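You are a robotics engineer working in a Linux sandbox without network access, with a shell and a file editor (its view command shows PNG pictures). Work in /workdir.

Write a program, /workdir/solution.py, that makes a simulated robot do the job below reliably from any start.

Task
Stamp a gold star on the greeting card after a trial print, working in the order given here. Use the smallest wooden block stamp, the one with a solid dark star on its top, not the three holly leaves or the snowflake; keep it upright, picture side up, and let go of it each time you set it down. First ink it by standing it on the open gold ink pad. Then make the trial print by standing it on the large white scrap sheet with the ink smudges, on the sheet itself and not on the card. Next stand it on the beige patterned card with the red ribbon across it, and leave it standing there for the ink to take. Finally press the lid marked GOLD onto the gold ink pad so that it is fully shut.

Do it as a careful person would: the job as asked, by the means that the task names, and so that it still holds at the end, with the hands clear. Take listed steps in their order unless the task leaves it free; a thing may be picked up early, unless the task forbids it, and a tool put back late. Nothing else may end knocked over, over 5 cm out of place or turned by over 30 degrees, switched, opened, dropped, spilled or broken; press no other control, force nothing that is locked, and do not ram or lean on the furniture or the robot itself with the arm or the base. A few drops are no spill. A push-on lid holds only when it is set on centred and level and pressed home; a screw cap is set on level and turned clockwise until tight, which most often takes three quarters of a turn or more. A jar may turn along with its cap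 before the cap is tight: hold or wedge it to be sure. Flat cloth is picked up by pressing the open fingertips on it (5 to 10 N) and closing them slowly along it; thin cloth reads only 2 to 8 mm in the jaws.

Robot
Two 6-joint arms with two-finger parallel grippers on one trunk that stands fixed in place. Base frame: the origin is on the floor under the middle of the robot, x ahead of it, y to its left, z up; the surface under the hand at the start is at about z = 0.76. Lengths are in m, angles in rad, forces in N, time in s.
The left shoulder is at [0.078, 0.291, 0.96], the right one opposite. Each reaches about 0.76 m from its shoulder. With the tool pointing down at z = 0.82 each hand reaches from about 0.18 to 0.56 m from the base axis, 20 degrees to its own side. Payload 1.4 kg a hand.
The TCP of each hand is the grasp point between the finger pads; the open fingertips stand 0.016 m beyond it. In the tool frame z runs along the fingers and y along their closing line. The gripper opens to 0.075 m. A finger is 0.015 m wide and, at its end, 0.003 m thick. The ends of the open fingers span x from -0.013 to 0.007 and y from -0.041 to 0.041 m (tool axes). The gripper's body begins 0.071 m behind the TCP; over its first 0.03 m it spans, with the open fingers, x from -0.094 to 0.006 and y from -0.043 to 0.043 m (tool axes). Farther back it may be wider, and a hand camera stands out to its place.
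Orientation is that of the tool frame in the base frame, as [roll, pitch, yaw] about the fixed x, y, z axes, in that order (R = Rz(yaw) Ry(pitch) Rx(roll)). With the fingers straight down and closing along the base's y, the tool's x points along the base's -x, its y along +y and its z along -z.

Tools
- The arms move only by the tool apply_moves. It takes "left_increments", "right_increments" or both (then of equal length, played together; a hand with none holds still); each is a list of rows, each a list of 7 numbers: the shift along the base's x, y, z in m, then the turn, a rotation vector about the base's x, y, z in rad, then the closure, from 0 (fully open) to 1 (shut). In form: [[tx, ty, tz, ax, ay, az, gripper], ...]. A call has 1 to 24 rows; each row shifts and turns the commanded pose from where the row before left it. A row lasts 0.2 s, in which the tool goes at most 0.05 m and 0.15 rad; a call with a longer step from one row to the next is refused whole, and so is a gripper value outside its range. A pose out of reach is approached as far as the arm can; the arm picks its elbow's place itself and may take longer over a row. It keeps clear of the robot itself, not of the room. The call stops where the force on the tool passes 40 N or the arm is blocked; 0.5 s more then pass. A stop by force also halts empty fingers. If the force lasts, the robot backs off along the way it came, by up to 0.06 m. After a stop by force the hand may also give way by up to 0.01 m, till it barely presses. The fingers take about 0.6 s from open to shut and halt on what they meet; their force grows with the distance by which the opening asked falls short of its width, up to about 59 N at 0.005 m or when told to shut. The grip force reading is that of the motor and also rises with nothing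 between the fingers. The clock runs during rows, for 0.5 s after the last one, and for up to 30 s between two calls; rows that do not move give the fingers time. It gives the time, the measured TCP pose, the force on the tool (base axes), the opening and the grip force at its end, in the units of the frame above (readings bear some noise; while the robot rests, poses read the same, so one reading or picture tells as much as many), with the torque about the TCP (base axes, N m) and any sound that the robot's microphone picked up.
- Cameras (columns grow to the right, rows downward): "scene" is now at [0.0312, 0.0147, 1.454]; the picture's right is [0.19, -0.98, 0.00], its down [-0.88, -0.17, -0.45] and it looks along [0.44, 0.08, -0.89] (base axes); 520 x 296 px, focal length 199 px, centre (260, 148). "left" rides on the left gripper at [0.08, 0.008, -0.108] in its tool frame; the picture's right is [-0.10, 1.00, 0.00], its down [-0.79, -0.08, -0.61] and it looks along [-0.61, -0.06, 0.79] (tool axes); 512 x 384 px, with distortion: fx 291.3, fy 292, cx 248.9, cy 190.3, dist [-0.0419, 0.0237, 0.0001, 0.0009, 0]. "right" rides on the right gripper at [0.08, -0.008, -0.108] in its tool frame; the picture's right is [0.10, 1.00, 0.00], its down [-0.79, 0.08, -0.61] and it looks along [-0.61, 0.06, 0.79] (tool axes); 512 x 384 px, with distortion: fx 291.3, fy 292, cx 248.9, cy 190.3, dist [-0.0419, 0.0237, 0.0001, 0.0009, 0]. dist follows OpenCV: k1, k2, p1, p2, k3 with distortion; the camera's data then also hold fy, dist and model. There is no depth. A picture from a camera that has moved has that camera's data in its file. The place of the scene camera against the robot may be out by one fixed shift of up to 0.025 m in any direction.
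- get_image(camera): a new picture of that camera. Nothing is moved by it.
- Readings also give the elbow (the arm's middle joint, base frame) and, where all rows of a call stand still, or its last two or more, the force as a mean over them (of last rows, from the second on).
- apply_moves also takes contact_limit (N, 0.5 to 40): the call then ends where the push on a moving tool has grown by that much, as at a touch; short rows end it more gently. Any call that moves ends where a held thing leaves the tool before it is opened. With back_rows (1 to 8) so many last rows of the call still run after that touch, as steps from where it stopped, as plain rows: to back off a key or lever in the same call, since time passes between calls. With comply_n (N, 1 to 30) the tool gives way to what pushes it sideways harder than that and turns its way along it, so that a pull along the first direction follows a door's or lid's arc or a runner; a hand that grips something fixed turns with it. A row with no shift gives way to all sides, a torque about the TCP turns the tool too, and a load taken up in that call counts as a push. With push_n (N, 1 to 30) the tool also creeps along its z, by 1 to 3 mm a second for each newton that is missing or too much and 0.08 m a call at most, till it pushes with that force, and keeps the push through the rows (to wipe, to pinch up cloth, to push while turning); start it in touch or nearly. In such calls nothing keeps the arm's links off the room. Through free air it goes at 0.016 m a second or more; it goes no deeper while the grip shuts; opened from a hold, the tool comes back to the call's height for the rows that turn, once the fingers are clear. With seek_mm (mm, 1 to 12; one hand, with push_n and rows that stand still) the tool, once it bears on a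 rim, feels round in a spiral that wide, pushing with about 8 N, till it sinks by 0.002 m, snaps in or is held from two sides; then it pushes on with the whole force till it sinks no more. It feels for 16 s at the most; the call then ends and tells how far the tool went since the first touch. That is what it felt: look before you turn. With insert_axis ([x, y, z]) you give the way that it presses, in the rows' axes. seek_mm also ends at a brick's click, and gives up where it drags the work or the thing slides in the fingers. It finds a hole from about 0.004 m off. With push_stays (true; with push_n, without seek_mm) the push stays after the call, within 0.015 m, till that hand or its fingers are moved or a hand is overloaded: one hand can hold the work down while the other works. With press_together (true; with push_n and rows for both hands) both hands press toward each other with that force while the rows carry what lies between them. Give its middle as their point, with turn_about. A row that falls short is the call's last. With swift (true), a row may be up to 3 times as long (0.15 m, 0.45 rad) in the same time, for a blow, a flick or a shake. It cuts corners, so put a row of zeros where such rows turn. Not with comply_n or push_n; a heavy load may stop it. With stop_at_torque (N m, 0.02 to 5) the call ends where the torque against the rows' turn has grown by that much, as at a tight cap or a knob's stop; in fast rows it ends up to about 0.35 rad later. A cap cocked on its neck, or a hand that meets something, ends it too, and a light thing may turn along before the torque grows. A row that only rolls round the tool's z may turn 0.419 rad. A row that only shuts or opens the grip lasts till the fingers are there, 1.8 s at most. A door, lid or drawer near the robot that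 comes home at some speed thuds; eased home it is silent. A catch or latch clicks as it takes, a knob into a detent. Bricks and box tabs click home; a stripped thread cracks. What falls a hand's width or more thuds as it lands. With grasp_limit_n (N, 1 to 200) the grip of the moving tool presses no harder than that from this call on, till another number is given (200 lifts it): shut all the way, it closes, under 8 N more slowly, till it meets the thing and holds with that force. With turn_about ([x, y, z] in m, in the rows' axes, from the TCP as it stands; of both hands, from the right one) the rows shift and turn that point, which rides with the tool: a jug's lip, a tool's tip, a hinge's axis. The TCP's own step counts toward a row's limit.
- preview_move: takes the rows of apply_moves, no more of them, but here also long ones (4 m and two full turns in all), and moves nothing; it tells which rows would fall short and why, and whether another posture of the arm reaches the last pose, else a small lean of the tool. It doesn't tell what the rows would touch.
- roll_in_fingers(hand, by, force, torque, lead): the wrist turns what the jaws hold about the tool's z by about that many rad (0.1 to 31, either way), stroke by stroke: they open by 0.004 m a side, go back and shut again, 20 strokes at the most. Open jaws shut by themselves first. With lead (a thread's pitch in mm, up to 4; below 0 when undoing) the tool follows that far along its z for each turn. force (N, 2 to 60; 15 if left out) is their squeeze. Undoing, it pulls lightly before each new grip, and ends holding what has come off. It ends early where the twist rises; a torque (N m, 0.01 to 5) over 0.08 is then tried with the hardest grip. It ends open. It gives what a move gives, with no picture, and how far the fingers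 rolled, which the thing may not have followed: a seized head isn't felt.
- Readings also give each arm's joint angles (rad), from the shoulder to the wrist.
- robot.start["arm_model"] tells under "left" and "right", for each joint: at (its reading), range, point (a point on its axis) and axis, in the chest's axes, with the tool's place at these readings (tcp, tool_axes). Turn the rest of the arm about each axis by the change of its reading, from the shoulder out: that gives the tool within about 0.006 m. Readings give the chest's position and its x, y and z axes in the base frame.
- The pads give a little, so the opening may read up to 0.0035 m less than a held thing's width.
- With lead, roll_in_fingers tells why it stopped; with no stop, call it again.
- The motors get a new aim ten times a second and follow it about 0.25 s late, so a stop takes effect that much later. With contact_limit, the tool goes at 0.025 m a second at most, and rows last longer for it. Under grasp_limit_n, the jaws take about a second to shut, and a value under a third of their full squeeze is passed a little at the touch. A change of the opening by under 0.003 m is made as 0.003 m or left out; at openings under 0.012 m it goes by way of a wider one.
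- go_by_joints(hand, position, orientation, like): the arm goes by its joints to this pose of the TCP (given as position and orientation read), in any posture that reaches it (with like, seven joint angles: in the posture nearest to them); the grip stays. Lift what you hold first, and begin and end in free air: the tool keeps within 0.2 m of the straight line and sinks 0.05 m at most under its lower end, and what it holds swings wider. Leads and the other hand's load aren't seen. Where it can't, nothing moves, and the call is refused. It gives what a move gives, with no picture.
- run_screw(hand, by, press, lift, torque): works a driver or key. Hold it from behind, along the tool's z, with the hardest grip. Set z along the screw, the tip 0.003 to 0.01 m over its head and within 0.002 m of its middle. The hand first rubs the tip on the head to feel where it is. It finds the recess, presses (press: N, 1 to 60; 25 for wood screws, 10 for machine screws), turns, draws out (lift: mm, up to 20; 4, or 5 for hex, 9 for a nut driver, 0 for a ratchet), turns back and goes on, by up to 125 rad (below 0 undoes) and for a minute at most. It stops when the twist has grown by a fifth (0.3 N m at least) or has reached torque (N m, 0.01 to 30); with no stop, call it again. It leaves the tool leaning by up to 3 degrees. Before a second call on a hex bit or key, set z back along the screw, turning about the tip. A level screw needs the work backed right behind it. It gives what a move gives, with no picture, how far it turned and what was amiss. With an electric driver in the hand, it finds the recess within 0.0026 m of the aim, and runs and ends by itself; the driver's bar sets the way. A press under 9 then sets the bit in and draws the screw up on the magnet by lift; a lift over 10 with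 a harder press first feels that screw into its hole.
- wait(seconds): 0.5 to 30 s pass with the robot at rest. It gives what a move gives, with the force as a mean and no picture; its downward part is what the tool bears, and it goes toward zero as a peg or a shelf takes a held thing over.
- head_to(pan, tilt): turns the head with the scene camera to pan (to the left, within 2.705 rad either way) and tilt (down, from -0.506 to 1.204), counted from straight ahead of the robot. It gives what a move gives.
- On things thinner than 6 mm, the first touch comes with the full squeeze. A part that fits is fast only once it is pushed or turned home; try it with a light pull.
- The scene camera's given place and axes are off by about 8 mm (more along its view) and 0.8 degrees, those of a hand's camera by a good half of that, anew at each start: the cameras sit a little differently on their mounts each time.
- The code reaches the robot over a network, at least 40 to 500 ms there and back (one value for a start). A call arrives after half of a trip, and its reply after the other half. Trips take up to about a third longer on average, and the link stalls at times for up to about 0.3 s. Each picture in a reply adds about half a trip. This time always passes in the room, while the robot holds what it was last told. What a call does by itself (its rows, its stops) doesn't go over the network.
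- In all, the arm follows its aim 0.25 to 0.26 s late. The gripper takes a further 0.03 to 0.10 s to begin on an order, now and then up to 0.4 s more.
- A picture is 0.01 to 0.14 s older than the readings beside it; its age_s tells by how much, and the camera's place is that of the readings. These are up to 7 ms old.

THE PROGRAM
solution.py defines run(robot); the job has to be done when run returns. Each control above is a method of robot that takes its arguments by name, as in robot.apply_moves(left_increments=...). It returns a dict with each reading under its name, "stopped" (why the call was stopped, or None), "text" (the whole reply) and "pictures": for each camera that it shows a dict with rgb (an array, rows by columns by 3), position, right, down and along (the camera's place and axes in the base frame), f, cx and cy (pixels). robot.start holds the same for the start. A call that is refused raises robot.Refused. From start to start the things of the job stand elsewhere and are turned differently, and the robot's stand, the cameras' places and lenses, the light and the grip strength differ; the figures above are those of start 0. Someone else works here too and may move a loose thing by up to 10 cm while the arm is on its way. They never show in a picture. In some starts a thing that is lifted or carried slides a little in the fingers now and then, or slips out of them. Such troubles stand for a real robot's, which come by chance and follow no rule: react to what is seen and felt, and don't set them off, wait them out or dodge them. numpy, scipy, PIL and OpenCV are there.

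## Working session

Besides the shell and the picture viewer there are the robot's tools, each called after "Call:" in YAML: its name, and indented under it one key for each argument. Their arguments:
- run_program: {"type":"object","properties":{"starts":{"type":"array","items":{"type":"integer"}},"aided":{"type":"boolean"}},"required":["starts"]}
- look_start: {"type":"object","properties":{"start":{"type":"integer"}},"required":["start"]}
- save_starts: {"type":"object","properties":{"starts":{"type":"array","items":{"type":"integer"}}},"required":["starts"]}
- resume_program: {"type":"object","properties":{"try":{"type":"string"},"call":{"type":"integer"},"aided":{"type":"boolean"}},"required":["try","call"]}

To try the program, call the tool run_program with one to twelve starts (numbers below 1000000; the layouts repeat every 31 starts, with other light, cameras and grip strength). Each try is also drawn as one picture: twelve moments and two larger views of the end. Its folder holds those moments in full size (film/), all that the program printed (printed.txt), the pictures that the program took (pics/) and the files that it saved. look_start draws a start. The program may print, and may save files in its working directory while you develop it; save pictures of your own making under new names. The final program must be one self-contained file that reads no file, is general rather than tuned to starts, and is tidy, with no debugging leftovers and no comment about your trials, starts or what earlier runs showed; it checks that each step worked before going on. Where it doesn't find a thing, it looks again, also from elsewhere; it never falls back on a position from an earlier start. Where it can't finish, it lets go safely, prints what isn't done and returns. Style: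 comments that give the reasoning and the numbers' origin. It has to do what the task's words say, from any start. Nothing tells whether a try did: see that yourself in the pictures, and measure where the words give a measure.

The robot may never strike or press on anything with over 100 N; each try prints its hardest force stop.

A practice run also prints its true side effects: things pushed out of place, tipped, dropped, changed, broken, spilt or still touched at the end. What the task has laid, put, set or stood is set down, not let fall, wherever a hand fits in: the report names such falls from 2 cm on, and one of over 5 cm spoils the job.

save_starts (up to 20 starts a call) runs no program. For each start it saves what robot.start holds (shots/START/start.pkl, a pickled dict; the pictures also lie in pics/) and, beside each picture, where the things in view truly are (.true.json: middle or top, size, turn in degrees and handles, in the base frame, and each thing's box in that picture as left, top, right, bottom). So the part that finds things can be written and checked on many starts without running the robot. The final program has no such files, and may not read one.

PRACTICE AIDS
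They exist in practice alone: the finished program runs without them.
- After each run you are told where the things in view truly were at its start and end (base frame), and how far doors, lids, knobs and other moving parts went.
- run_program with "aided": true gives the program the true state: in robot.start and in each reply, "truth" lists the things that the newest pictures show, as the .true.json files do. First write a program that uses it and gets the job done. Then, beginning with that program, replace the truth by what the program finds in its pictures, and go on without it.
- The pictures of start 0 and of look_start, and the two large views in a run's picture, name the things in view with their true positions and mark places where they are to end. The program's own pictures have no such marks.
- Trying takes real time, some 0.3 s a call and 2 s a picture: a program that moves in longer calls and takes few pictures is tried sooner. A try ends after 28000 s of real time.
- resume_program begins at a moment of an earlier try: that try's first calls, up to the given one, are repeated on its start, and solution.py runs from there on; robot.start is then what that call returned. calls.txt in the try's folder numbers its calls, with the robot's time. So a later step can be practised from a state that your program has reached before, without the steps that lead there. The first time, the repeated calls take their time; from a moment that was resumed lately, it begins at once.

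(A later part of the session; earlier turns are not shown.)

```bash
cd /workdir; cat dev/p2_arm.py
```

```text
# ---------------------------------------------------------------- the arms

TIPS = np.array([0.002, 0.0, 0.016])  # middle between the fingertips' ends, in the tool frame
# The joints are springs with friction. Both sets of figures come from how far the joints trail
# their aims: under a known load (N m per rad), and while they turn freely (rad).
STIFFNESS = np.array([80, 80, 80, 10, 10, 10])
FRICTION = np.array([0.003, 0.011, 0.008, 0.005, 0.006, 0.006])
STRAIGHT_ELBOW = 0.24  # the elbow's reading where the arm model is stretched out


class Trouble(Exception):
    """A step didn't go as it should; it is begun anew from a fresh look."""


class OutOfSight(Trouble):
    """A thing isn't where the last look had it."""


class Defeat(Exception):
    """The job can't be finished."""


def stance(tips, heading, lean):
    """The tool's pose with its fingertips at this place. The camera looks along `heading`, and
    `lean` tips the fingers from straight down toward it, which adds to the reach."""
    return frame(turn(UP * heading) @ turn([0, -lean, 0]) @ np.diag([-1, 1, -1]), tips) @ shift(*-TIPS)


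def corner_drop(lean):
    """How much lower than its middle a fingertip's end reaches when leaning; it is 11 mm wide."""
    return 0.0055 * abs(np.sin(lean))


def heading_of(pose):
    return np.arctan2(-pose[0, 1], pose[1, 1])


def tilt_of(pose):
    return np.arccos(np.clip(pose[2, 2], -1, 1))


def between(a, b):
    """The shift and the turn, in the base's axes, that lead from one pose to another."""
    return np.r_[(b - a)[:3, 3], turn_of(b[:3, :3] @ a[:3, :3].T)]


def moved(pose, by):
    return frame(turn(by[3:]) @ pose[:3, :3], pose[:3, 3] + by[:3])


def raised(pose, by):
    return shift(0, 0, by) @ pose


def joint_step(jacobian, way):
    return np.linalg.solve(jacobian.T @ jacobian + 1e-5 * np.eye(6), jacobian.T @ way)


class Arm:
    """Kinematics from the robot's own arm model, to tell beforehand what is in easy reach."""

    def __init__(self, model, chest):
        self.joints = [i for i, (low, high) in enumerate(model["range"]) if high > low]
        self.at, self.range, self.points, self.axes = (
            np.array(model[key])[self.joints] for key in ("at", "range", "point", "axis"))
        self.points += chest
        self.tool = frame(Rotation.from_matrix(np.transpose(model["tool_axes"])).as_matrix(),
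                          np.add(model["tcp"], chest))
        self.range[2, 0] = STRAIGHT_ELBOW  # it is not to bend the other way

    def forward(self, angles):
        """The tool's pose and its Jacobian."""
        pose, points, axes = np.eye(4), [], []
        for point, axis, angle in zip(self.points, self.axes, angles - self.at):
            points.append(apply(pose, point))
            axes.append(pose[:3, :3] @ axis)
            pose = pose @ frame(turn(axis * angle), point) @ shift(*-point)
        pose = pose @ self.tool
        return pose, np.hstack([np.cross(axes, pose[:3, 3] - points), axes]).T

    def bearing(self, pose):
        """Direction from the shoulder to a pose."""
        x, y, _ = pose[:3, 3] - self.points[0]
        return np.arctan2(y, x)

    def solve(self, pose):
        """Joint angles for a pose with the fingers about down, or None."""
        bearing = self.bearing(pose)
        angles = np.array([bearing, 0.7, 1.4, 1.1, np.pi / 2, wrap(bearing - heading_of(pose))])
        for _ in range(25):
            here, jacobian = self.forward(angles)
            off = between(here, pose)
            if np.linalg.norm(off) < 2e-4:
                return angles
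            step = joint_step(jacobian, off)
            angles = np.clip(angles + step * min(1, 0.5 / np.abs(step).max()), *self.range.T)
        return None

    def ease(self, pose):
        """1 where all joints are well off their ends, 0 at an end, -1 out of reach. A nearly
        straight elbow moves the tool poorly, so it needs more margin than the others."""
        angles = self.solve(pose)
        if angles is None:
            return -1.0
        margins = np.abs(angles[:, None] - self.range).min(1) / [0.15, 0.15, 0.8, 0.1, 0.15, 0.3]
        return min(1.0, margins.min())


class Hand:
    """One arm with its gripper and camera. `pose` is the tool's read pose, corrected by the tilt
    and height that the camera last measured over the table."""

    def __init__(self, robot, side):
        self.robot, self.side = robot, side
        self.arm = Arm(robot.start["arm_model"][side], robot.start["chest position"])
        self.closure = 0.0
        self.sag = np.zeros(3)  # a turn in axes that swing with the arm, as the joints' errors do
        self.drop = 0.0
        self.gauged = self.parked = self.heard_snap = False
        self.load = self.hold = None  # the thing in the fingers and its pose in the tool frame
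        self.note(robot.start)
        self.aim = self.read          # the commanded pose
        picture = robot.start["pictures"][side]
        axes = Rotation.from_matrix(np.c_[picture["right"], picture["down"], picture["along"]])
        self.mount = inv(self.read) @ frame(axes.as_matrix(), picture["position"])

    def note(self, reply):
        matrix = Rotation.from_euler("xyz", reply[self.side + "_orientation"]).as_matrix()
        self.read = frame(matrix, reply[self.side + "_position"])
        self.angles = np.array(reply[self.side + "_joint angles"])[self.arm.joints]
        self.opening = reply[self.side + "_width"]
        self.heard_snap |= "snap" in reply.get("text", "")

    def corrected(self, pose, sign=1):
        sag = turn(UP * self.arm.bearing(pose)) @ self.sag
        return frame(turn(sign * sag) @ pose[:3, :3], pose[:3, 3] - sign * self.drop * UP)

    @property
    def pose(self):
        return self.corrected(self.read)

    @property
    def camera(self):
        return self.pose @ self.mount

    def view(self):
        picture = self.robot.get_image(camera=self.side)["pictures"][self.side]
        return View(picture).without_fingers(self.mount, self.opening)

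    def gauge(self, pose):
        """Correct tilt and height by a thing that lies on the table (its pose in the camera's frame)."""
        off = np.cross((self.camera @ pose)[:3, 2], UP)
        self.sag = self.sag + turn(UP * -self.arm.bearing(self.read)) @ off
        self.drop += (self.camera @ pose)[2, 3] - TABLE_Z
        self.gauged |= np.linalg.norm(pose[:3, 3]) < 0.27  # from farther off it may be degrees out

    def expecting(self, foot, tilt_doubt=0.015, height_doubt=0.004):
        """A prior for fits: the thing stands upright with its foot at this height. Between two
        looks the gauge goes off by under a degree; the raw readings are off by up to six."""
        if not self.gauged:
            tilt_doubt, height_doubt = max(tilt_doubt, 0.07), 0.015
        up, over = self.camera[2, :3], self.camera[2, 3] - foot
        return lambda pose: np.r_[(pose[:3, 2] - up) / tilt_doubt, (over + up @ pose[:3, 3]) / height_doubt]

    def play(self, aims, **options):
        """Lead the commanded pose through these poses, within the limits on rows and calls."""
        rows = []
        for before, after in zip([self.aim, *aims], aims):
            way = between(before, after)
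            parts = 1 + int(max(np.linalg.norm(way[:3]) / 0.048, np.linalg.norm(way[3:]) / 0.145))
            rows += [[*map(float, way / parts), self.closure]] * parts
        for first in range(0, len(rows), 24):
            try:
                reply = self.robot.apply_moves(**{self.side + "_increments": rows[first:first + 24]}, **options)
            except self.robot.Refused as refusal:
                raise Trouble(f"a move was refused: {refusal}")
            self.note(reply)
            if reply["stopped"] or "out of reach" in reply["text"]:
                self.aim = self.read
                raise Trouble(f"the {self.side} arm fell short: {reply['stopped'] or 'out of reach'}")
        self.aim = aims[-1]

    def open(self, opening):
        self.load = None
        self.closure = max(0.0, 1 - opening / FULL_OPENING)
        self.play([self.aim] * 2)

    def shut(self, force):
        self.closure = 1.0
        self.play([self.aim] * 3, grasp_limit_n=force)

    def holds(self):
        """Whether the fingers stand at the load's width; the pads give by up to 3.5 mm."""
        return abs(self.opening + 0.001 - 2 * self.load.half[1]) < 0.004

    def press(self, force):
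        """Push straight down with the fingertips till this force or a snap, then ease off. Each
        joint is aimed as far past its place as its share of the load will bend it, so the tips
        neither slide nor lean. The force grows slowly: a jolt catches a lid before it is home."""
        start, angles = self.read, self.angles
        pose, jacobian = self.arm.forward(angles)
        bend = jacobian.T @ np.r_[-UP, np.cross(pose[:3, :3] @ TIPS, -UP)] / STIFFNESS  # for 1 N

        def bear(forces):
            self.play([moved(start, between(pose, self.arm.forward(angles + bend * each)[0])) for each in forces])

        for forces in np.array_split(np.arange(0, force, 0.25), np.ceil(force / 6)):
            bear(forces)
            if self.heard_snap:
                break
        bear(np.linspace(forces[-1], 0, 2 + int(forces[-1] / 2)))

    def sink(self, height):
        """Creep straight down till the fingertips are at this z. The aim moves only by what is
        missing, so the hand may fall short, but it never overshoots into what it is to touch."""
        for _ in range(3):
            left = apply(self.pose, TIPS)[2] - height
            if left > 0.001:
                self.play([raised(self.aim, -by) for by in np.linspace(0, left, 2 + int(left / 0.001))[1:]])

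    def path(self, goal, pace):
        """Poses from the read one straight to the goal, easing in and out. The heading goes round
        the way that the wrist allows: never through 'toward the shoulder'."""
        bearing, start = self.arm.bearing, self.read
        swing = np.diff([bearing(p) + wrap(heading_of(p) - bearing(p)) for p in (start, goal)])[0]
        rest = turn_of(turn(UP * -swing) @ goal[:3, :3] @ start[:3, :3].T)
        way = goal[:3, 3] - start[:3, 3]
        count = int(max(np.linalg.norm(way) / pace, (abs(swing) + np.linalg.norm(rest)) / 0.08)) + 2
        return [frame(turn(UP * swing * share) @ turn(rest * share) @ start[:3, :3], start[:3, 3] + way * share)
                for share in (1 - np.cos(np.linspace(0, np.pi, count + 1))) / 2]

    def glide(self, target, pace=0.025):
        """Move straight to a pose, `pace` a row. Each joint that has to turn is aimed ahead by what
        its friction takes; without that, a joint that reverses leaves the tool a centimetre off."""
        poses = self.path(self.corrected(target, -1), pace)
        angles, aims = self.angles, []
        for before, pose in zip(poses, poses[1:]):
            jacobian = self.arm.forward(angles)[1]
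            step = joint_step(jacobian, between(before, pose))
            angles = np.clip(angles + step, *self.arm.range.T)
            aims.append(moved(pose, jacobian @ (FRICTION * np.clip(step * len(poses) / 0.006, -1, 1))))
        self.play(aims)
        # A steady sag is learnt bit by bit, so that leaning on something can't wind the aim up.
        limit = np.repeat([0.004, 0.02], 3)
        self.aim = moved(self.aim, -0.3 * np.clip(between(self.read, poses[-1]), -limit, limit))

    def rise(self, height):
        """Lift straight up till the fingertips are at least this high over the table."""
        for _ in range(3):
            short = TABLE_Z + height - apply(self.pose, TIPS)[2]
            if short < 0.005:
                return
            self.glide(raised(self.pose, short), 0.012)

    def park(self):
        """Up and back before the shoulder, clear of the table's things and of the other arm."""
        if not self.parked:
            self.rise(0.08 if self.gauged else 0.21)
            self.glide(stance(self.arm.points[0] * [1, 1, 0] + [0.2, 0, TABLE_Z + 0.21], 0, 0))
            self.parked = True

    def over(self, place, height, swing=0.0):
        """A pose in reach from which the camera has this place in the clear part of its picture."""
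        bearing = self.arm.bearing(frame(place=place))
        for back, lean in itertools.product(np.arange(0, 0.3, 0.02), (0.0, 0.2, 0.35)):
            pose = stance([*(place - back * toward(bearing))[:2], TABLE_Z + height], bearing + swing, lean)
            if self.arm.ease(pose) > 0.5:
                return pose
        return None
```

```bash
cd /workdir; cat dev/p1_vision.py
```

```text
"""Ink the star stamp, make a trial print, stamp the card and shut the gold ink pad.

The arms' readings are off by millimetres and degrees, so all fine work is done relative to
the hand cameras: each thing is a small model of known size that is fitted to a picture, which
gives its place and also how the hand truly stands over the table. Every step starts from a
fresh look and ends with one. Lengths are in m and angles in rad unless a name says otherwise.
"""
import copy
import itertools
from typing import NamedTuple

import cv2
import numpy as np
from scipy.spatial.transform import Rotation

TABLE_Z = 0.76  # from the task; the cameras measure the hand's height over it anew
UP = np.array([0.0, 0.0, 1.0])
inv = np.linalg.inv


# ---------------------------------------------------------------- frames

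def turn(vector):
    return cv2.Rodrigues(np.array(vector, float))[0]


def turn_of(matrix):
    return Rotation.from_matrix(matrix).as_rotvec()


def frame(matrix=np.eye(3), place=(0, 0, 0)):
    pose = np.eye(4)
    pose[:3, :3], pose[:3, 3] = matrix, place
    return pose


def shift(x, y, z):
    return frame(place=(x, y, z))


def upright(place, yaw):
    return frame(turn(UP * yaw), place)


def apply(pose, points):
    return np.asarray(points) @ pose[:3, :3].T + pose[:3, 3]


def wrap(angle, period=2 * np.pi):
    return (angle + period / 2) % period - period / 2


def yaw_of(pose):
    return np.arctan2(pose[1, 0] - pose[0, 1], pose[0, 0] + pose[1, 1])


def toward(heading):
    return np.array([np.cos(heading), np.sin(heading), 0.0])


def apart(a, b):
    """Level distance between two poses."""
    return np.linalg.norm(a[:2, 3] - b[:2, 3])


def grid(half_x, half_y, cell, z=0.0):
    """Points of a level patch, as rows (y) by columns (x) by 3."""
    x, y = np.meshgrid(*(np.arange(-round(h / cell), round(h / cell) + 1) * cell
                         for h in (half_x, half_y)))
    return np.stack([x, y, np.full_like(x, z)], -1)


# ---------------------------------------------------------------- pictures

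RED, GREEN, BLUE = np.eye(3, dtype=np.float32)

# One open finger in the tool frame (x, y, z). The tip is as the task gives it, the rest is
# read off the hand pictures. First its outline near the tip, then the corners of its root.
FINGER_OUTLINE = np.array([[0.007, 0.0445, -0.0115], [0.007, 0.0403, 0.0157],
                           [0.007, 0.0375, 0.0157], [-0.004, 0.0375, 0.0157],
                           [-0.013, 0.0375, 0.0045]])
FINGER_ROOT = np.array([[0.007, 0.061, -0.036], [0.007, 0.064, -0.066], [-0.047, 0.0375, -0.04]])
MIRROR = np.array([1, -1, 1])
FULL_OPENING = 0.075


class View:
    """A hand camera's picture with a mask of the pixels that the gripper leaves free."""

    def __init__(self, picture):
        self.rgb = cv2.GaussianBlur(picture["rgb"].astype(np.float32), (0, 0), 0.6)
        self.focal = np.array([picture["f"], picture["fy"]])
        self.centre = np.array([picture["cx"], picture["cy"]])
        self.dist = picture["dist"]
        self.free = np.zeros(self.rgb.shape[:2], np.float32)
        self.free[2:280, 2:-2] = 1  # the gripper's body fills the rows below

    def pixels(self, points):
        """Project points given in the camera's frame; the lens model is good to 55 degrees."""
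        ray = np.clip(points[..., :2] / np.maximum(points[..., 2:], 1e-3), -1.5, 1.5)
        r2 = (ray ** 2).sum(-1, keepdims=True)
        k1, k2, p1, p2 = self.dist[:4]
        tangential = 2 * ray[..., :1] * ray[..., 1:] * [p1, p2] + (r2 + 2 * ray ** 2) * [p2, p1]
        return self.centre + self.focal * (ray * (1 + k1 * r2 + k2 * r2 ** 2) + tangential)

    def read(self, pixels):
        """Colours at these pixels, and whether each is in plain view."""
        pixels = pixels.astype(np.float32)
        return (cv2.remap(self.rgb, pixels, None, cv2.INTER_CUBIC),
                cv2.remap(self.free, pixels, None, cv2.INTER_NEAREST) > 0)

    def patch(self, pose, points):
        return self.read(self.pixels(apply(pose, points)))

    def without(self, pose, corners):
        """This view less what a convex body in this pose hides."""
        view = copy.copy(self)
        view.free = self.free.copy()
        hull = cv2.convexHull(np.round(self.pixels(apply(pose, corners))).astype(np.int32))
        cv2.fillConvexPoly(view.free, hull, 0)
        cv2.polylines(view.free, [hull], True, 0, 4)
        return view

    def without_fingers(self, mount, opening):
        finger = np.vstack([FINGER_OUTLINE, FINGER_ROOT]) - [0, (FULL_OPENING - opening) / 2, 0]
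        return self.without(inv(mount), finger).without(inv(mount), finger * MIRROR)


# ---------------------------------------------------------------- fitting a model to a picture

def improve(pose, misfit, prior, scale, steps):
    """Gauss-Newton steps on a pose; misfits well over `scale` count less (Cauchy weights)."""
    sizes = np.array([1e-4] * 3 + [3e-3] * 3)
    nudges = [frame(turn(d[3:]), d[:3]) for d in np.diag(sizes)]
    for _ in range(steps):
        weight = 1 / np.sqrt(1 + (misfit(pose) / scale) ** 2)
        here, *nudged = (np.r_[misfit(p) * weight, prior(p)]
                         for p in [pose] + [pose @ nudge for nudge in nudges])
        slopes = (np.array(nudged) - here).T / sizes
        # The damping keeps a direction that the picture leaves open from running away.
        damping = np.diag([1 / 0.02] * 3 + [1 / 0.3] * 3) ** 2
        step = -np.linalg.solve(slopes.T @ slopes + damping, slopes.T @ here)
        pose = pose @ frame(turn(step[3:]), step[:3])
    return pose


def edge(start, end, colour, spacing=0.0025, margin=0.003, either=False):
    """Rows of (point, direction, colour, either) along a straight edge. The picture is higher in
    `colour` on the edge's left, as seen from the camera; with `either`, on one of its sides."""
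    start, end = np.array(start, float), np.array(end, float)
    length = np.linalg.norm(end - start)
    along = np.linspace(margin, length - margin, max(2, int(length / spacing)))[:, None]
    direction = (end - start) / length
    return np.array([[*point, *direction, *colour, either] for point in start + along * direction])


def sides(half_x, half_y, z, x=0.0):
    """A level rectangle's sides as (start, end), anticlockwise from above."""
    corners = np.array([[x + half_x, -half_y, z], [x + half_x, half_y, z],
                        [x - half_x, half_y, z], [x - half_x, -half_y, z]])
    return [corners[[i, (i + 1) % 4]] for i in range(4)]


def slant(side, eye):
    """Tangent of the angle under which the eye sees the wall under a side; below 0, hidden."""
    outward = np.cross(side[1] - side[0], UP)
    sight = eye - side[0]
    return sight @ outward / np.linalg.norm(outward) / sight[2]


def fit_edges(view, pose, edges, prior, reaches):
    """Move a model (pose in the camera's frame) onto the picture's edges, searching `reaches`
    pixels to either side in turn. Gives the pose, the share of the edges in view that were
    met within a pixel or 0.6 mm, and the share that is in view."""
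    for reach in reaches:
        rows = edges(inv(pose)[:3, 3])
        points, colours, either = rows[:, :3], rows[:, 6:9], rows[:, 9:] > 0
        at = view.pixels(apply(pose, points))
        along = view.pixels(apply(pose, points + 1e-4 * rows[:, 3:6])) - at
        along /= np.linalg.norm(along, axis=1, keepdims=True) + 1e-12
        left = np.c_[along[:, 1], -along[:, 0]]
        offsets = np.arange(-reach - 1, reach + 1.1, 0.5)
        line = at[:, None] + offsets[:, None] * left[:, None]
        rgb, free = zip(*(view.read(line + k * along[:, None]) for k in (-1.3, 0, 1.3)))
        profile = np.einsum("nkc,nc->nk", np.mean(rgb, 0), colours)
        free = np.all(free, 0)
        rise = (profile[:, 2:] - profile[:, :-2]) * (free[:, 2:] & free[:, :-2])
        rise = np.where(either, np.abs(rise), rise)
        seen = free[:, np.abs(offsets) <= 2].all(1)
        best = np.argmax(rise[:, 1:-1], 1) + 1
        before, peak, after = (rise[np.arange(len(best)), best + k] for k in (-1, 0, 1))
        fraction = 0.5 * (before - after) / np.minimum(before - 2 * peak + after, -1e-6)
        target = at + left * (offsets[best + 1] + 0.5 * np.clip(fraction, -1, 1))[:, None]
        # A rise of 4 grey levels a pixel stands clear of the cameras' grain.
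        found = seen & (peak > 4) & (peak >= np.maximum(before, after))

        def misfit(p):
            return ((view.pixels(apply(p, points)) - target) * left).sum(1) * found

        pose = improve(pose, misfit, prior, max(0.5, reach / 4), 3)
    met = found & (np.abs(misfit(pose)) < max(1, 0.0006 * view.focal[0] / np.linalg.norm(pose[:3, 3])))
    return pose, met.sum() / max(seen.sum(), 1), seen.mean()


def standardised(values):
    return (values - values.mean()) / (values.std() + 1e-6)


def likeness(a, b):
    return float(np.mean(standardised(a) * standardised(b))) if len(a) > 20 else 0.0


def within(points, half_x, half_y, x=0.0, y=0.0):
    return (np.abs(points[..., 0] - x) < half_x) & (np.abs(points[..., 1] - y) < half_y)


def tint(rgb, white):
    """Saturation and hue of a colour against a white in the same light. The hue is 0 for red,
    about 0.4 for brown and 0.7 for gold; glare pales a colour but leaves its hue."""
    red, green, blue = np.median(rgb, 0) / np.maximum(np.median(white, 0), 1)
    return (red - blue) / max(red, 1e-3), (green - blue) / max(red - blue, 1e-3)


# ---------------------------------------------------------------- the things

class Thing:
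    """A box-like thing. Its frame has the origin in the middle of its foot, z up. Sizes are the
    things' own; the artwork on them was measured in pictures rectified to their tops."""
    cell = 0.002       # grain of the coarse search
    rim = 0.008        # width of the surroundings that belong to its look
    period = np.pi     # turn after which the drawing repeats
    colour = BLUE      # blue parts white from gold, wood and the table best

    def __init__(self):
        self.pose = None  # where it was last seen, in the base frame

    def share_in(self, view, pose):
        return view.patch(pose, grid(*self.half, 0.004, self.height))[1].mean()

    def top(self, view, pose):
        """The points of its top that are in view, and their colours."""
        points = grid(*self.half, 0.001, self.height)
        rgb, free = view.patch(pose, points)
        return points[free], rgb[free]

    def corners(self):
        return np.array([[x * self.half[0], y * self.half[1], z * self.height]
                         for x in (-1, 1) for y in (-1, 1) for z in (0, 1)])

    def covers(self, place, margin=0.0):
        if self.pose is None:
            return np.zeros(np.shape(place)[:-1], bool)
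        return within(apply(inv(self.pose), place), self.half[0] + margin, self.half[1] + margin)

    def guesses(self, view, camera, foot):
        """Likely poses, best first: the picture is laid flat onto the plane of the thing's top
        and its drawing is correlated with that in steps of 9 degrees."""
        ahead = camera[:3, 2] * [1, 1, 0]
        over = camera[2, 3] - foot - self.height
        middle = camera[:3, 3] - over * UP + 0.7 * over * ahead / np.linalg.norm(ahead)
        span = 1.1 * over + self.half[0]
        plane = grid(span, span, self.cell) + middle
        rgb, free = view.patch(inv(camera), plane)
        free = free.astype(np.float32)
        image = (rgb @ self.colour - 100) * free
        reach = np.hypot(*self.half) + self.rim
        window = grid(reach, reach, self.cell)
        best, best_yaw = np.full(free.shape, -1.0), np.zeros(free.shape)

        def summed(values, kernel):
            return cv2.filter2D(values, -1, kernel.astype(np.float32), borderType=cv2.BORDER_CONSTANT)

        for yaw in np.arange(0, self.period - 0.01, np.radians(9)):
            points = window @ turn(UP * yaw)
            mask = within(points, self.half[0] + self.rim, self.half[1] + self.rim)
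            drawn = cv2.GaussianBlur(self.drawing(points), (0, 0), 1.0) * mask
            count = summed(free, mask) + 1e-3
            image_sum, drawn_sum = summed(image, mask), summed(free, drawn)
            spread = (np.maximum(summed(image ** 2, mask) - image_sum ** 2 / count, 9 * count)
                      * np.maximum(summed(free, drawn ** 2) - drawn_sum ** 2 / count, 1e-3 * count))
            score = (summed(image, drawn) - image_sum * drawn_sum / count) / np.sqrt(spread)
            score[count < 0.6 * mask.sum()] = -1
            best_yaw[score > best] = yaw
            best = np.maximum(best, score)
        for _ in range(4):
            row, column = np.unravel_index(np.argmax(best), best.shape)
            if best[row, column] < 0.45:
                return
            yield upright([*plane[row, column, :2], foot], best_yaw[row, column])
            cv2.circle(best, (int(column), int(row)), int(min(self.half) / self.cell), -1, -1)

    def fit(self, view, pose, prior, expected):
        """The pose that the picture gives near this one, or None if it isn't this thing. A narrow
        search comes first, since a wide one may catch on a neighbour's edge. Less is asked of a
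        thing that is `expected` there, and it is sought up to 15 mm round: so far the readings
        drift over a longer move."""
        wide = (14, 9, 6, 4, 2.5, 2)
        starts = [(pose, (5, 3, 2, 2)), (pose, wide)]
        if expected:
            starts += [(pose @ shift(*0.009 * toward(angle)), wide) for angle in np.arange(6) * np.pi / 3]
        best, best_met = None, 0.7 if expected else 0.78
        for start, reaches in starts:
            fitted, met, seen = fit_edges(view, start, self.edges, prior, reaches)
            if best is None: self.quality = (met, seen)
            if met > best_met and seen > (0.18 if expected else 0.55):
                self.quality = (met, seen)
                if self.shows(view, fitted):
                    best, best_met = fitted, met
            if best_met > 0.85:
                break
        return best


class Lid(Thing):
    name = "the GOLD lid"
    half, height = (0.048, 0.034), 0.012
    period = 2 * np.pi
    # Taken across its 68 mm (the 96 don't fit), with the fingertips down on the table.
    grip_period, grip_height, grip_opening = np.pi, 0.002, FULL_OPENING
    grip_places = (0.0, 0.02, -0.02)
    grip_doubt = 0.004             # how far the picture may correct its place in the fingers
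    hover = 0.026                  # over its seat for the last look: well clear of the sponge
    band = (0.011, 0.028, -0.031)  # half sizes and middle of the label's gold band
    dot = 0.006                    # radius of the white dot in that band
    stems = (0.0157, 0.0267)       # x of the upright strokes of L and D

    def from_dot(self, points):
        return np.hypot(points[..., 0] - self.band[2], points[..., 1])

    def drawing(self, points):
        gold = within(points, *self.band) & (self.from_dot(points) > self.dot)
        lettering = within(points, 0.026, 0.006, 0.011, 0.0055)
        return np.select([gold, lettering, within(points, *self.half)], [0.1, 0.6, 1.0], 0.3)

    def edges(self, eye):
        rows = [edge(*side, -BLUE) for side in sides(*self.band[:2], self.height, self.band[2])]
        # Where a grey wall shows beside the top, neither of its two edges is dependable.
        rows += [edge(*side, BLUE, either=True) for side in sides(*self.half, self.height)
                 if slant(side, eye) < 0.03]
        if np.linalg.norm(eye) < 0.22:  # near enough to make out a stroke of 2.5 mm
            for x in self.stems:
                rows += [edge(*(side + [0, 0.006, 0]), -BLUE, 0.001, 0.0)
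                         for side in sides(0.0012, 0.0035, self.height, x)[::2]]
        for angle in np.linspace(0, 2 * np.pi, 12, endpoint=False):
            c, s = np.cos(angle), np.sin(angle)
            rows.append([[self.band[2] + self.dot * c, self.dot * s, self.height, -s, c, 0, *BLUE, False]])
        return np.vstack(rows)

    def shows(self, view, pose):
        """The RED and BROWN lids bear the same label: the band's hue tells them apart."""
        points, rgb = self.top(view, pose)
        gold = within(points, 0.009, 0.026, self.band[2]) & (self.from_dot(points) > 0.008)
        white = self.from_dot(points) < 0.004
        if gold.sum() < 100 or white.sum() < 10:
            return False
        saturation, hue = tint(rgb[gold], rgb[white])
        self.quality += (saturation, hue)
        return saturation > 0.06 and 0.54 < hue < 0.95


class Pad(Thing):
    name = "the gold ink pad"
    half, height = (0.048, 0.034), 0.0155
    ledge, lip = 0.007, 0.012   # heights of the base, where the lid seats, and of the lip inside it
    sponge = (0.040, 0.026)
    colour = 0.8 * RED - 1.2 * BLUE  # high on gold, low on the white base in light or shade
    rim = 0.002

    def drawing(self, points):
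        return within(points, *self.sponge).astype(float)

    def outline(self, eye):
        """The sponge's outline: a wall's foot if it is seen, else its top. All corners are
        rounded by about a millimetre, which moves the outlines in."""
        return [side * [1, 1, 0] + (self.lip + 0.0003) * UP if slant(side, eye) > 0 else side
                for side in sides(*self.sponge, self.height - 0.001)]

    def edges(self, eye):
        rows = []
        for inner, outer in zip(self.outline(eye), sides(*self.half, self.ledge - 0.001)):
            rows.append(edge(*inner, self.colour))
            if slant(outer, eye) > 0:
                outer[:, 2] = 0.0017
            # Seen very flat, the sponge hides the white base behind it; from close by, the foot
            # of the base's wall fades into its shadow.
            if slant(inner, eye) > -0.65 and (slant(outer, eye) < 0.1 or np.linalg.norm(eye) > 0.2):
                rows.append(edge(*outer, 1.2 * BLUE - 0.4 * RED, 0.004, 0.005))
        return np.vstack(rows)

    def shows(self, view, pose):
        """An even gold sponge, unlike the blue and green pads, inside a paler rim. The colour has
        to change right at the outline, else the fit has caught on the shadow of the lip."""
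        def redness(rgb):
            return np.log((rgb @ RED + 5).clip(1) / (rgb @ BLUE + 5).clip(1))

        points, rgb = self.top(view, pose)
        ink, rim = within(points, 0.037, 0.023), ~within(points, 0.042, 0.028)
        if ink.sum() < 60 or rim.sum() < 100:
            return False
        saturation, hue = tint(rgb[ink], rgb[rim][redness(rgb[rim]) <= np.median(redness(rgb[rim]))])
        score = likeness(redness(rgb[ink | rim]), ink[ink | rim].astype(float))
        rows = np.vstack([edge(*side, RED) for side in self.outline(inv(pose)[:3, 3])])
        inward = np.cross(UP, rows[:, None, 3:6]) * [[-0.012], [0.012]] * np.linalg.norm(pose[:3, 3])  # 3.5 px
        across, free = view.patch(pose, rows[:, None, :3] + inward)
        sharp = np.sum(free.all(1) & (np.diff(redness(across))[:, 0] > 0.15)) / max(free.all(1).sum(), 1)
        self.quality += (saturation, hue, score, sharp)
        return saturation > 0.2 and 0.4 < hue < 0.95 and score > 0.7 and sharp > 0.7


class Card(Thing):
    name = "the card"
    half, height = (0.059, 0.061), 0.001
    colour = RED - GREEN  # only its ribbon is red
    ribbon = 0.0095       # half width; it runs along x through the middle

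    def drawing(self, points):
        return within(points, self.half[0], self.ribbon).astype(float)

    def edges(self, eye):
        return np.vstack([edge(*side, -BLUE, 0.004) for side in sides(*self.half, self.height)])

    def shows(self, view, pose):
        points, rgb = self.top(view, pose)
        score = likeness(rgb @ self.colour, self.drawing(points))
        self.quality += (score,)
        return score > 0.6


class Stamp(Thing):
    name = "the star stamp"
    half, height = (0.016, 0.016), 0.024
    cell, rim = 0.001, -0.003  # only the picture on it looks the same on any ground
    period = 2 * np.pi / 5
    colour = RED
    # Taken by the upper half, clear of the ink; 8 mm of room a side keeps off its neighbours.
    grip_period, grip_height, grip_opening = np.pi / 2, 0.009, 0.048
    grip_places = (0.0,)
    grip_doubt = 0.0003        # in the hand's shadow its distance is too vague to go by
    hover = 0.014
    star_y = -0.0009           # the star's middle lies this far off the block's

    def drawing(self, points):
        """A solid star with an outline round it, on pale paper."""
        x, y = points[..., 0], points[..., 1] - self.star_y
        angle = np.abs(wrap(np.arctan2(x, y), 2 * np.pi / 5))
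        # The radius of the points of the star on whose edge this place lies.
        size = np.hypot(x, y) * (np.cos(angle) + 2.6 * np.sin(angle))
        return 1.0 - ((size < 0.00785) | ((size > 0.01075) & (size < 0.0129)))

    def edges(self, eye):
        return np.vstack([edge(*side, RED, 0.002, 0.002) for side in sides(*self.half, self.height)])

    def squareness(self, view, pose):
        """How plainly the block's square outline shows in this pose, on any ground."""
        rows = self.edges(None)
        outward = np.cross(rows[:, 3:6], UP)
        rgb, free = view.patch(pose, rows[:, None, :3] + outward[:, None] * [[-0.0035], [-0.001], [0.0012]])
        steps = np.diff(np.log(np.maximum(rgb, 1) + 10), axis=1)
        return np.mean(np.minimum(np.linalg.norm(steps, axis=2), 0.35).sum(1)[free.all(1)])

    def match(self, view, pose, prior, blur):
        """Fit the drawn star to the picture, both blurred by `blur`; gives the pose and how alike they are."""
        points = grid(*self.half, 0.0002, self.height)
        ends = np.float32([[0, 0], [0, 1], [1, 1], [1, 0]]) * (len(points) - 1)
        corners = points[ends[:, 1].astype(int), ends[:, 0].astype(int)]
        outline = view.pixels(apply(pose, corners))
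        low = np.clip(outline.min(0), 0, None).astype(int)
        window = np.s_[low[1]:int(outline[:, 1].max()), low[0]:int(outline[:, 0].max())]
        size = view.free[window].shape[::-1]
        if min(size) < 10 or outline.max(0).min() < 0:
            return pose, 0.0
        pixel = np.linalg.norm(pose[:3, 3]) / view.focal[0]

        def pictured(art, p):
            warp = cv2.getPerspectiveTransform(ends, np.float32(view.pixels(apply(p, corners)) - low))
            return cv2.warpPerspective(np.float32(art), warp, size, borderMode=cv2.BORDER_REPLICATE)

        disc = pictured(np.hypot(points[..., 0], points[..., 1] - self.star_y) < 0.012, pose) > 0.5
        mask = np.float32(disc) * view.free[window]
        if mask.sum() < 0.7 * cv2.contourArea(np.float32(outline)) * np.pi * (0.012 / 0.032) ** 2:
            return pose, 0.0

        def blurred(image, sigma):
            total, weight = (cv2.GaussianBlur(i, (0, 0), sigma)[mask > 0] for i in (image * mask, mask))
            return total / weight

        def detail(image, sigma):
            return standardised(blurred(image, sigma) - blurred(image, 0.005 / pixel))  # less the shadows

        steepness = max((inv(pose)[2, 3] - self.height) / np.linalg.norm(pose[:3, 3]), 0.2)
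        art = cv2.GaussianBlur(self.drawing(points), (0, 0), 0.35 * pixel / steepness / 0.0002)
        seen = detail(view.rgb[window] @ self.colour, blur / pixel)

        def misfit(p, lens):
            return detail(pictured(art, p), np.hypot(blur / pixel, lens)) - seen

        # The cameras differ in sharpness, and a wrong blur would pass for a wrong distance.
        lens = min(np.arange(0.4, 1.3, 0.1), key=lambda lens: np.mean(misfit(pose, lens) ** 2))
        # Neighbouring pixels err alike, so each counts for little against the prior.
        pose = improve(pose, lambda p: misfit(p, lens) * 0.2, prior, 0.33, 4)
        return pose, 1 - np.mean(misfit(pose, lens) ** 2) / 2

    def fit(self, view, pose, prior, expected):
        """The star is too fine for edges, so its picture is matched as a whole, coarse to fine."""
        for blur in (0.002, 0.001, 0.0003):
            pose, score = self.match(view, pose, prior, blur)
        self.quality = (score,)
        if score < 0.65:
            return None
        # The star fits five ways; the block's outline tells which is meant.
        star = shift(0, self.star_y, 0)
        ways = [pose @ star @ upright((0, 0, 0), k * self.period) @ inv(star) for k in range(5)]
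        pose = max(ways, key=lambda way: self.squareness(view, way) - 0.01 * np.linalg.norm(prior(way)))
        pose, score = self.match(view, pose, prior, 0.0003)
        self.quality = (score, self.squareness(view, pose))
        return pose if score > (0.72 if expected else 0.85) and self.squareness(view, pose) > 0.2 else None


class Blank(Thing):
    """A place on the scrap sheet with room for the stamp. It is told by colour, not by a shape."""
    name = "a free place on the scrap sheet"
    half, height = (0.03, 0.03), 0.0
    cell = 0.002

    def survey(self, view, camera, middle, others):
        """For the table round `middle`: its points, the room from each to anything that is seen
        not to be paper, and the share of its surroundings that is seen to be paper."""
        points = grid(0.22, 0.22, self.cell) + [*middle[:2], TABLE_Z]
        rgb, free = view.patch(inv(camera), points)
        taken = np.any([thing.covers(points, 0.003) for thing in others], 0)
        # Blue over red is 0.9 to 1.25 on the sheet, by the light and the camera, and a third
        # less on the table and the card.
        blueness = (rgb @ BLUE) / (rgb @ RED).clip(1)
        pale = free & ~taken & (rgb @ BLUE > 35) & (blueness < 1.4)
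        white = np.percentile(blueness[pale], 90) if pale.any() else 0.0
        paper = pale & (blueness > 0.82 * white) & (white > 0.88)
        # Specks, such as the core of a held stamp's shadow, don't count.
        other = cv2.morphologyEx(np.uint8(taken | free & ~paper), cv2.MORPH_OPEN, np.ones((5, 5), np.uint8))
        room = cv2.distanceTransform(1 - other, cv2.DIST_L2, 5)
        size = 2 * round(self.half[0] / self.cell) + 1
        return points, room * self.cell, cv2.blur(paper.astype(np.float32), (size, size))


def find_mount(views, nominal):
    """The camera's true place on the gripper (it is some mm and half a degree off the given
    one), from the outlines of the open fingertips. The fingers are dark in every picture, so
    the brightest of several pictures shows them against a light ground. None if they don't show."""
    view = views[0]
    view.rgb = np.max([v.rgb for v in views], 0)
    darker = -np.ones(3) / 3
    outlines = (FINGER_OUTLINE, (FINGER_OUTLINE * MIRROR)[::-1])
    rows = np.vstack([edge(a, b, darker, 0.0007, 0.0007)
                      for outline in outlines for a, b in zip(outline, outline[1:])])

    def prior(pose):
        off = inv(nominal) @ inv(pose)
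        return np.r_[off[:3, 3] / 0.005, turn_of(off[:3, :3]) / 0.003]

    fits = [fit_edges(view, shift(x, y, 0) @ inv(nominal), lambda eye: rows, prior, (14, 8, 4, 2, 2))
            for x in (-0.004, 0, 0.004) for y in (-0.004, 0, 0.004)]
    pose, met, _ = max(fits, key=lambda fit: fit[1])
    find_mount.met = met
    return inv(pose) if met > 0.7 else None
```

```bash
cd /workdir; cat dev/dbg.py dev/res.py dev/x2.py dev/rp.py dev/t_rp.py dev/lg.sh dev/pp.py; ls runs
```

```text
# ======== dev only
np.set_printoptions(precision=1,suppress=True,linewidth=200)
class Spy:
    def __init__(s,robot):
        s.r=robot;s.start=robot.start;s.Refused=robot.Refused;s.n=0;s.truth={};s.log=[];s.upd(robot.start)
    def upd(s,r):
        for t in r.get('truth',[]) or []: s.truth[t['name']]=t
    def __getattr__(s,k):
        f=getattr(s.r,k)
        def g(**kw):
            r=f(**kw);s.n+=1;s.upd(r)
            if k!='get_image':
                extra=[l for l in r['text'].split('\n') if not l.startswith(('t:','left_','right_','chest','head','right joints','left joints'))]
                opts={a:b for a,b in kw.items() if 'increments' not in a}
                side='left' if 'left_increments' in kw else 'right'
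                if extra or opts or VERB: LOG('   #%d t=%.1f'%(s.n,r['t']),opts,np.array(r[side+'_position'])*1000,r[side+'_ft_force'],r[side+'_width'],extra)
            return r
        return g
VERB=False
_f=open('log.txt','w')
def LOG(*a):
    print(*a,file=_f);_f.flush()
def P(p): return None if p is None else '[%.1f %.1f %.1f y%.1f t%.1f]'%(*(p[:3,3]*1000-[0,0,760]),np.degrees(yaw_of(p)),np.degrees(tilt_of(p)))
def _wrap(cls,name,fmt):
    f=getattr(cls,name)
    def g(self,*a,**k):
        try: r=f(self,*a,**k)
        except Exception as e:
            if name in('look',): LOG('  ',name,'RAISES',e)
            raise
        m=fmt(self,r,*a,**k)
        if m: LOG(m)
        return r
    setattr(cls,name,g)
def _look(j,r,*w):
    h=j.hand;tp=apply(h.pose,TIPS)*1000-[0,0,760]
    return ' #%d %s tips %s h%.0f sag %s d%.1f %s %s %s'%(j.robot.n,h.side[0],tp,np.degrees(heading_of(h.pose)),np.degrees(h.sag[:2]),h.drop*1000,'OK' if r else 'MISS',
        ' '.join('%s %s q%s'%(type(t).__name__,P(t.pose),np.round(np.array(getattr(t,'quality',()),float),2).tolist()) for t in w),
        'load %s hold %s q%s'%(P(h.load.pose),h.hold[:3,3]*1000,np.round(np.array(h.load.quality,float),2).tolist()) if h.load else '')
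_wrap(Job,'look',_look)
_wrap(Job,'plan',lambda j,r,t,p:'PLAN %s -> %s: %s lean %.2f take %.0f set %.0f fwd %.3f'%(t.name,p.name,r[0].hand.side,r[0].lean,np.degrees(r[0].heading),np.degrees(r[1].heading),r[0].forward))
_wrap(Job,'close_in',lambda j,r,t,a,h,tol,**k:'  closed in %.3f off %s'%(h,(apply(raised(a(),h),TIPS)-apply(j.hand.pose,TIPS))*1000))
_print=print
def print(*a,**k):
    if 'file' not in k: LOG('PRINT',*a)
    _print(*a,**k)

def rel(j):
    T=j.robot.truth
    if 'gold ink pad lid' not in T or 'gold ink pad' not in T: return ''
    l,p=T['gold ink pad lid'],T['gold ink pad']
    d=turn(UP*-heading_of(j.hand.pose))@(np.array(l['centre'])-p['centre'])*1000
    return 'TRUE lid-pad %s dyaw %.0f tilt %s z %s pad %s %s'%(d[:2],wrap(l['yaw']-p['yaw'],180),l['tilt'],l['foot_top_z'],p['centre'][:2],p['yaw'])
_wrap(Job,'look',lambda j,r,*w:'        '+rel(j) if j.lid in w and j.lid not in j.on_table and j.robot.truth else None)
_wrap(Hand,'sink',lambda h,r,z:'  sunk to %.1f of %.1f'%(apply(h.pose,TIPS)[2]*1000-760,z*1000-760))
for _n in ('lay_lid','pinch_lid','slide_lid','press_lid','recover','set_down'): _wrap(Job,_n,lambda j,r,*a,_n=_n:'DONE '+_n)
_wrap(Job,'stamp_is_on',lambda j,r,p:'STAMP ON %s %s rel %s'%(p.name,r,P(raised(inv(p.pose)@j.stamp.pose,0.76))))

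import pickle
_sf=open('states.pkl','wb')
_look0=Job.look
def _look1(j,*w):
    h=j.hand;T=dict(stamp=j.stamp,pad=j.pad,lid=j.lid,card=j.card,blank=j.blank);N={id(v):k for k,v in T.items()}
    st=dict(n=j.robot.n+1,side=h.side,read=h.read,sag=h.sag,drop=h.drop,mount=h.mount,gauged=h.gauged,opening=h.opening,load=N.get(id(h.load)),hold=None if h.hold is None else h.hold.copy(),
        poses={k:v.pose for k,v in T.items()},on_table=[N[id(t)] for t in j.on_table],wanted=[N[id(t)] for t in w])
    st['ok']=None
    try:
        st['ok']=_look0(j,*w);return st['ok']
    finally:
        st['after']={k:v.pose for k,v in T.items()};st['truth']=dict(j.robot.truth);st['hold2']=h.hold;pickle.dump(st,_sf);_sf.flush()
Job.look=_look1
_run=run
def run(robot):
    pickle.dump({k:v for k,v in robot.start.items()},open('start.pkl','wb'))
    _run(Spy(robot))

# ======== dev: rebuild a Job when resuming
import types
def resumed(robot,rundir,call):
    S={};f=open('/workdir/'+rundir+'/states.pkl','rb')
    while True:
        try: s=pickle.load(f);S[s['n']]=s
        except EOFError: break
    st=S[max(n for n in S if n<=call)]
    now=robot.start;spy=Spy(robot);spy.start=pickle.load(open('/workdir/'+rundir+'/start.pkl','rb'));spy.n=call
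    j=Job(spy)
    for h in j.hands:
        o=[S[n] for n in S if n<=call and S[n]['side']==h.side]
        if o:
            for k in ('sag','drop','mount','gauged'): setattr(h,k,o[-1][k])
        h.note(now);h.aim=h.read;h.parked=h.side!=st['side'];h.closure=max(0,1-h.opening/0.075) if h.opening>0.001 else 1.0
    h=j.hand=getattr(j,st['side'])
    for k,v in st['after'].items(): getattr(j,k).pose=v
    j.on_table=[getattr(j,k) for k in st['on_table']]
    return j
def observer(j):
    L=j.left;lid=j.lid;best=None
    for hd in np.radians(np.arange(-100,-19,10)):
        for lean in (0.5,0.65,0.8):
            for d in (0.09,0.11):
                p=stance([*(lid.pose[:3,3]-d*toward(hd))[:2],TABLE_Z+0.045],hd,lean)
                e=L.arm.ease(p)
                if e>0.3 and (best is None or e+lean-abs(hd+1.3)>best[0]): best=(e+lean-abs(hd+1.3),p,hd,lean)
    LOG('obs',best[2:],best[1][:3,3])
    L.glide(raised(best[1],0.08));L.glide(best[1],0.012)
RUN,CALL='runs/019_start8',202
def run(robot):
    global VERB
    j=resumed(robot,RUN,CALL);h=j.hand;lid=j.lid;VERB=True
    def tr(tag):
        j.robot.get_image(camera='right');LOG('#%d'%j.robot.n,tag,rel(j))
    aim=stance(apply(lid.pose,[0,0,lid.height]),heading_of(h.pose),np.arccos(-h.pose[2,2]))
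    h.glide(aim,0.001);tr('0mm')
    pose,jac=h.arm.forward(h.angles);a0=h.angles.copy();r0=h.read
    bend=jac.T@np.r_[-UP,np.cross(pose[:3,:3]@TIPS,-UP)]/STIFFNESS
    def at(f): return moved(r0,between(pose,h.arm.forward(a0+bend*f)[0]))
    for f in (0,2,4,6,8,10,12,14):
        h.play([at(f+k/3) for k in range(1,7)]);tr('f%d'%(f+2))
    h.play([at(f) for f in (14,12,10,8,6,4,2,0)])
    h.rise(0.07);tr('up')
# offline replay of single looks: states(run), rebuild(run,st) -> job,wanted
import sys,json,pickle,types; sys.path.insert(0,'dev')
from pp import files
exec(''.join(open('dev/'+f).read() for f in ('p1_vision.py','p2_arm.py','p3_job.py')))
np.set_printoptions(precision=2,suppress=True,linewidth=170)
def P(p): return None if p is None else '[%.1f %.1f %.1f y%.1f t%.1f]'%(*(p[:3,3]*1000-[0,0,760]),np.degrees(yaw_of(p)),np.degrees(tilt_of(p)))
def states(run):
    out={};f=open(run+'/states.pkl','rb')
    while True:
        try: s=pickle.load(f)
        except EOFError: return out
        out[s['n']]=s
def picture(run,n):
    f=files(run)[n];j=json.load(open(f[:-4]+'.json'));j['rgb']=cv2.imread(f)[...,::-1];return j
def rebuild(run,st):
    r=types.SimpleNamespace(start=pickle.load(open(run+'/start.pkl','rb')))
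    r.get_image=lambda camera:{'pictures':{camera:picture(run,st['n'])}}
    j=Job(r);h=j.hand=getattr(j,st['side'])
    for k in ('read','sag','drop','mount','gauged','opening','hold'): setattr(h,k,st[k])
    h.load=getattr(j,st['load']) if st['load'] else None
    for k,v in st['poses'].items(): getattr(j,k).pose=v
    j.on_table=[getattr(j,k) for k in st['on_table']]
    return j,[getattr(j,k) for k in st['wanted']]
def draw(view,thing,pose,sc=2,im=None,col=(0,255,0)):
    if im is None:
        im=cv2.resize(np.clip(view.rgb*(0.6+0.4*view.free[...,None])*1.3,0,255).astype(np.uint8)[...,::-1],None,fx=sc,fy=sc,interpolation=cv2.INTER_CUBIC)
    for p in view.pixels(apply(pose,thing.edges(inv(pose)[:3,3])[:,:3])): cv2.circle(im,tuple(int(v) for v in (p+0.5)*sc),1,col,-1)
    return im
# replay looks of runs; print those whose outcome differs / fails. usage: t_rp.py filter run...
import sys;flt=sys.argv[1];runs=sys.argv[2:]
exec(open('dev/rp.py').read())
import time
for run in runs:
    for n,st in states(run).items():
        if not eval(flt): continue
        j,w=rebuild(run,st);t=time.time()
        try: ok=j.look(*w)
        except Trouble as e: ok=str(e)
        print(run[5:],n,st['ok'],'->',ok,*['%s %s was %s %s'%(k,P(getattr(j,k).pose),P(st['after'][k]),np.round(np.array(getattr(getattr(j,k),'quality',()),float),2)) for k in st['wanted']],'hold %s %s'%(j.hand.hold[:3,3]*1000,np.round(np.array(j.hand.load.quality,float),2)[:2]) if st['load'] else '','%.1fs'%(time.time()-t))
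#!/bin/bash
# usage: lg.sh rundir [from-pattern] [width]
grep -A2000 -m1 "${2:-.}" $1/log.txt | grep -v grasp_limit | sed -e 's/ sag \[[^]]*\] d[-0-9.]*//' | cut -c1-${3:-150}
# usage: pp.py rundir out cols scale call#...   (montage by call number)
import sys,glob,os; sys.path.insert(0,'dev')
from mont import mont
def files(run):
    calls=[int(l.split()[0]) for l in open(run+'/calls.txt') if 'get_image' in l]
    fs=[f for f in sorted(glob.glob(run+'/pics/*.png')) if not os.path.basename(f).startswith('000')]
    return dict(zip(calls[-len(fs):],fs))
if __name__=='__main__':
    m=files(sys.argv[1]); mont([m[int(n)] for n in sys.argv[5:]],sys.argv[2],int(sys.argv[3]),float(sys.argv[4]))
003_start3
004_start3
005_start0
005_start1
005_start15
005_start19
005_start2
005_start4
005_start5
005_start8
006_start15
007_start15
008_start0
009_start0
010_start0
011_start0
012_start0
012_start1
012_start2
013_start0
014_start0
015_start0
015_start2
015_start3
016_start0
016_start4
017_start0
017_start1
017_start2
017_start6
018_start1
018_start2
018_start3
018_start4
019_start1
019_start15
019_start2
019_start21
019_start6
019_start8
020_start8
021_start8
022_start8
023_start8
024_start8
025_start8
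026_start15
026_start22
026_start24
026_start5
026_start8
026_start9
```

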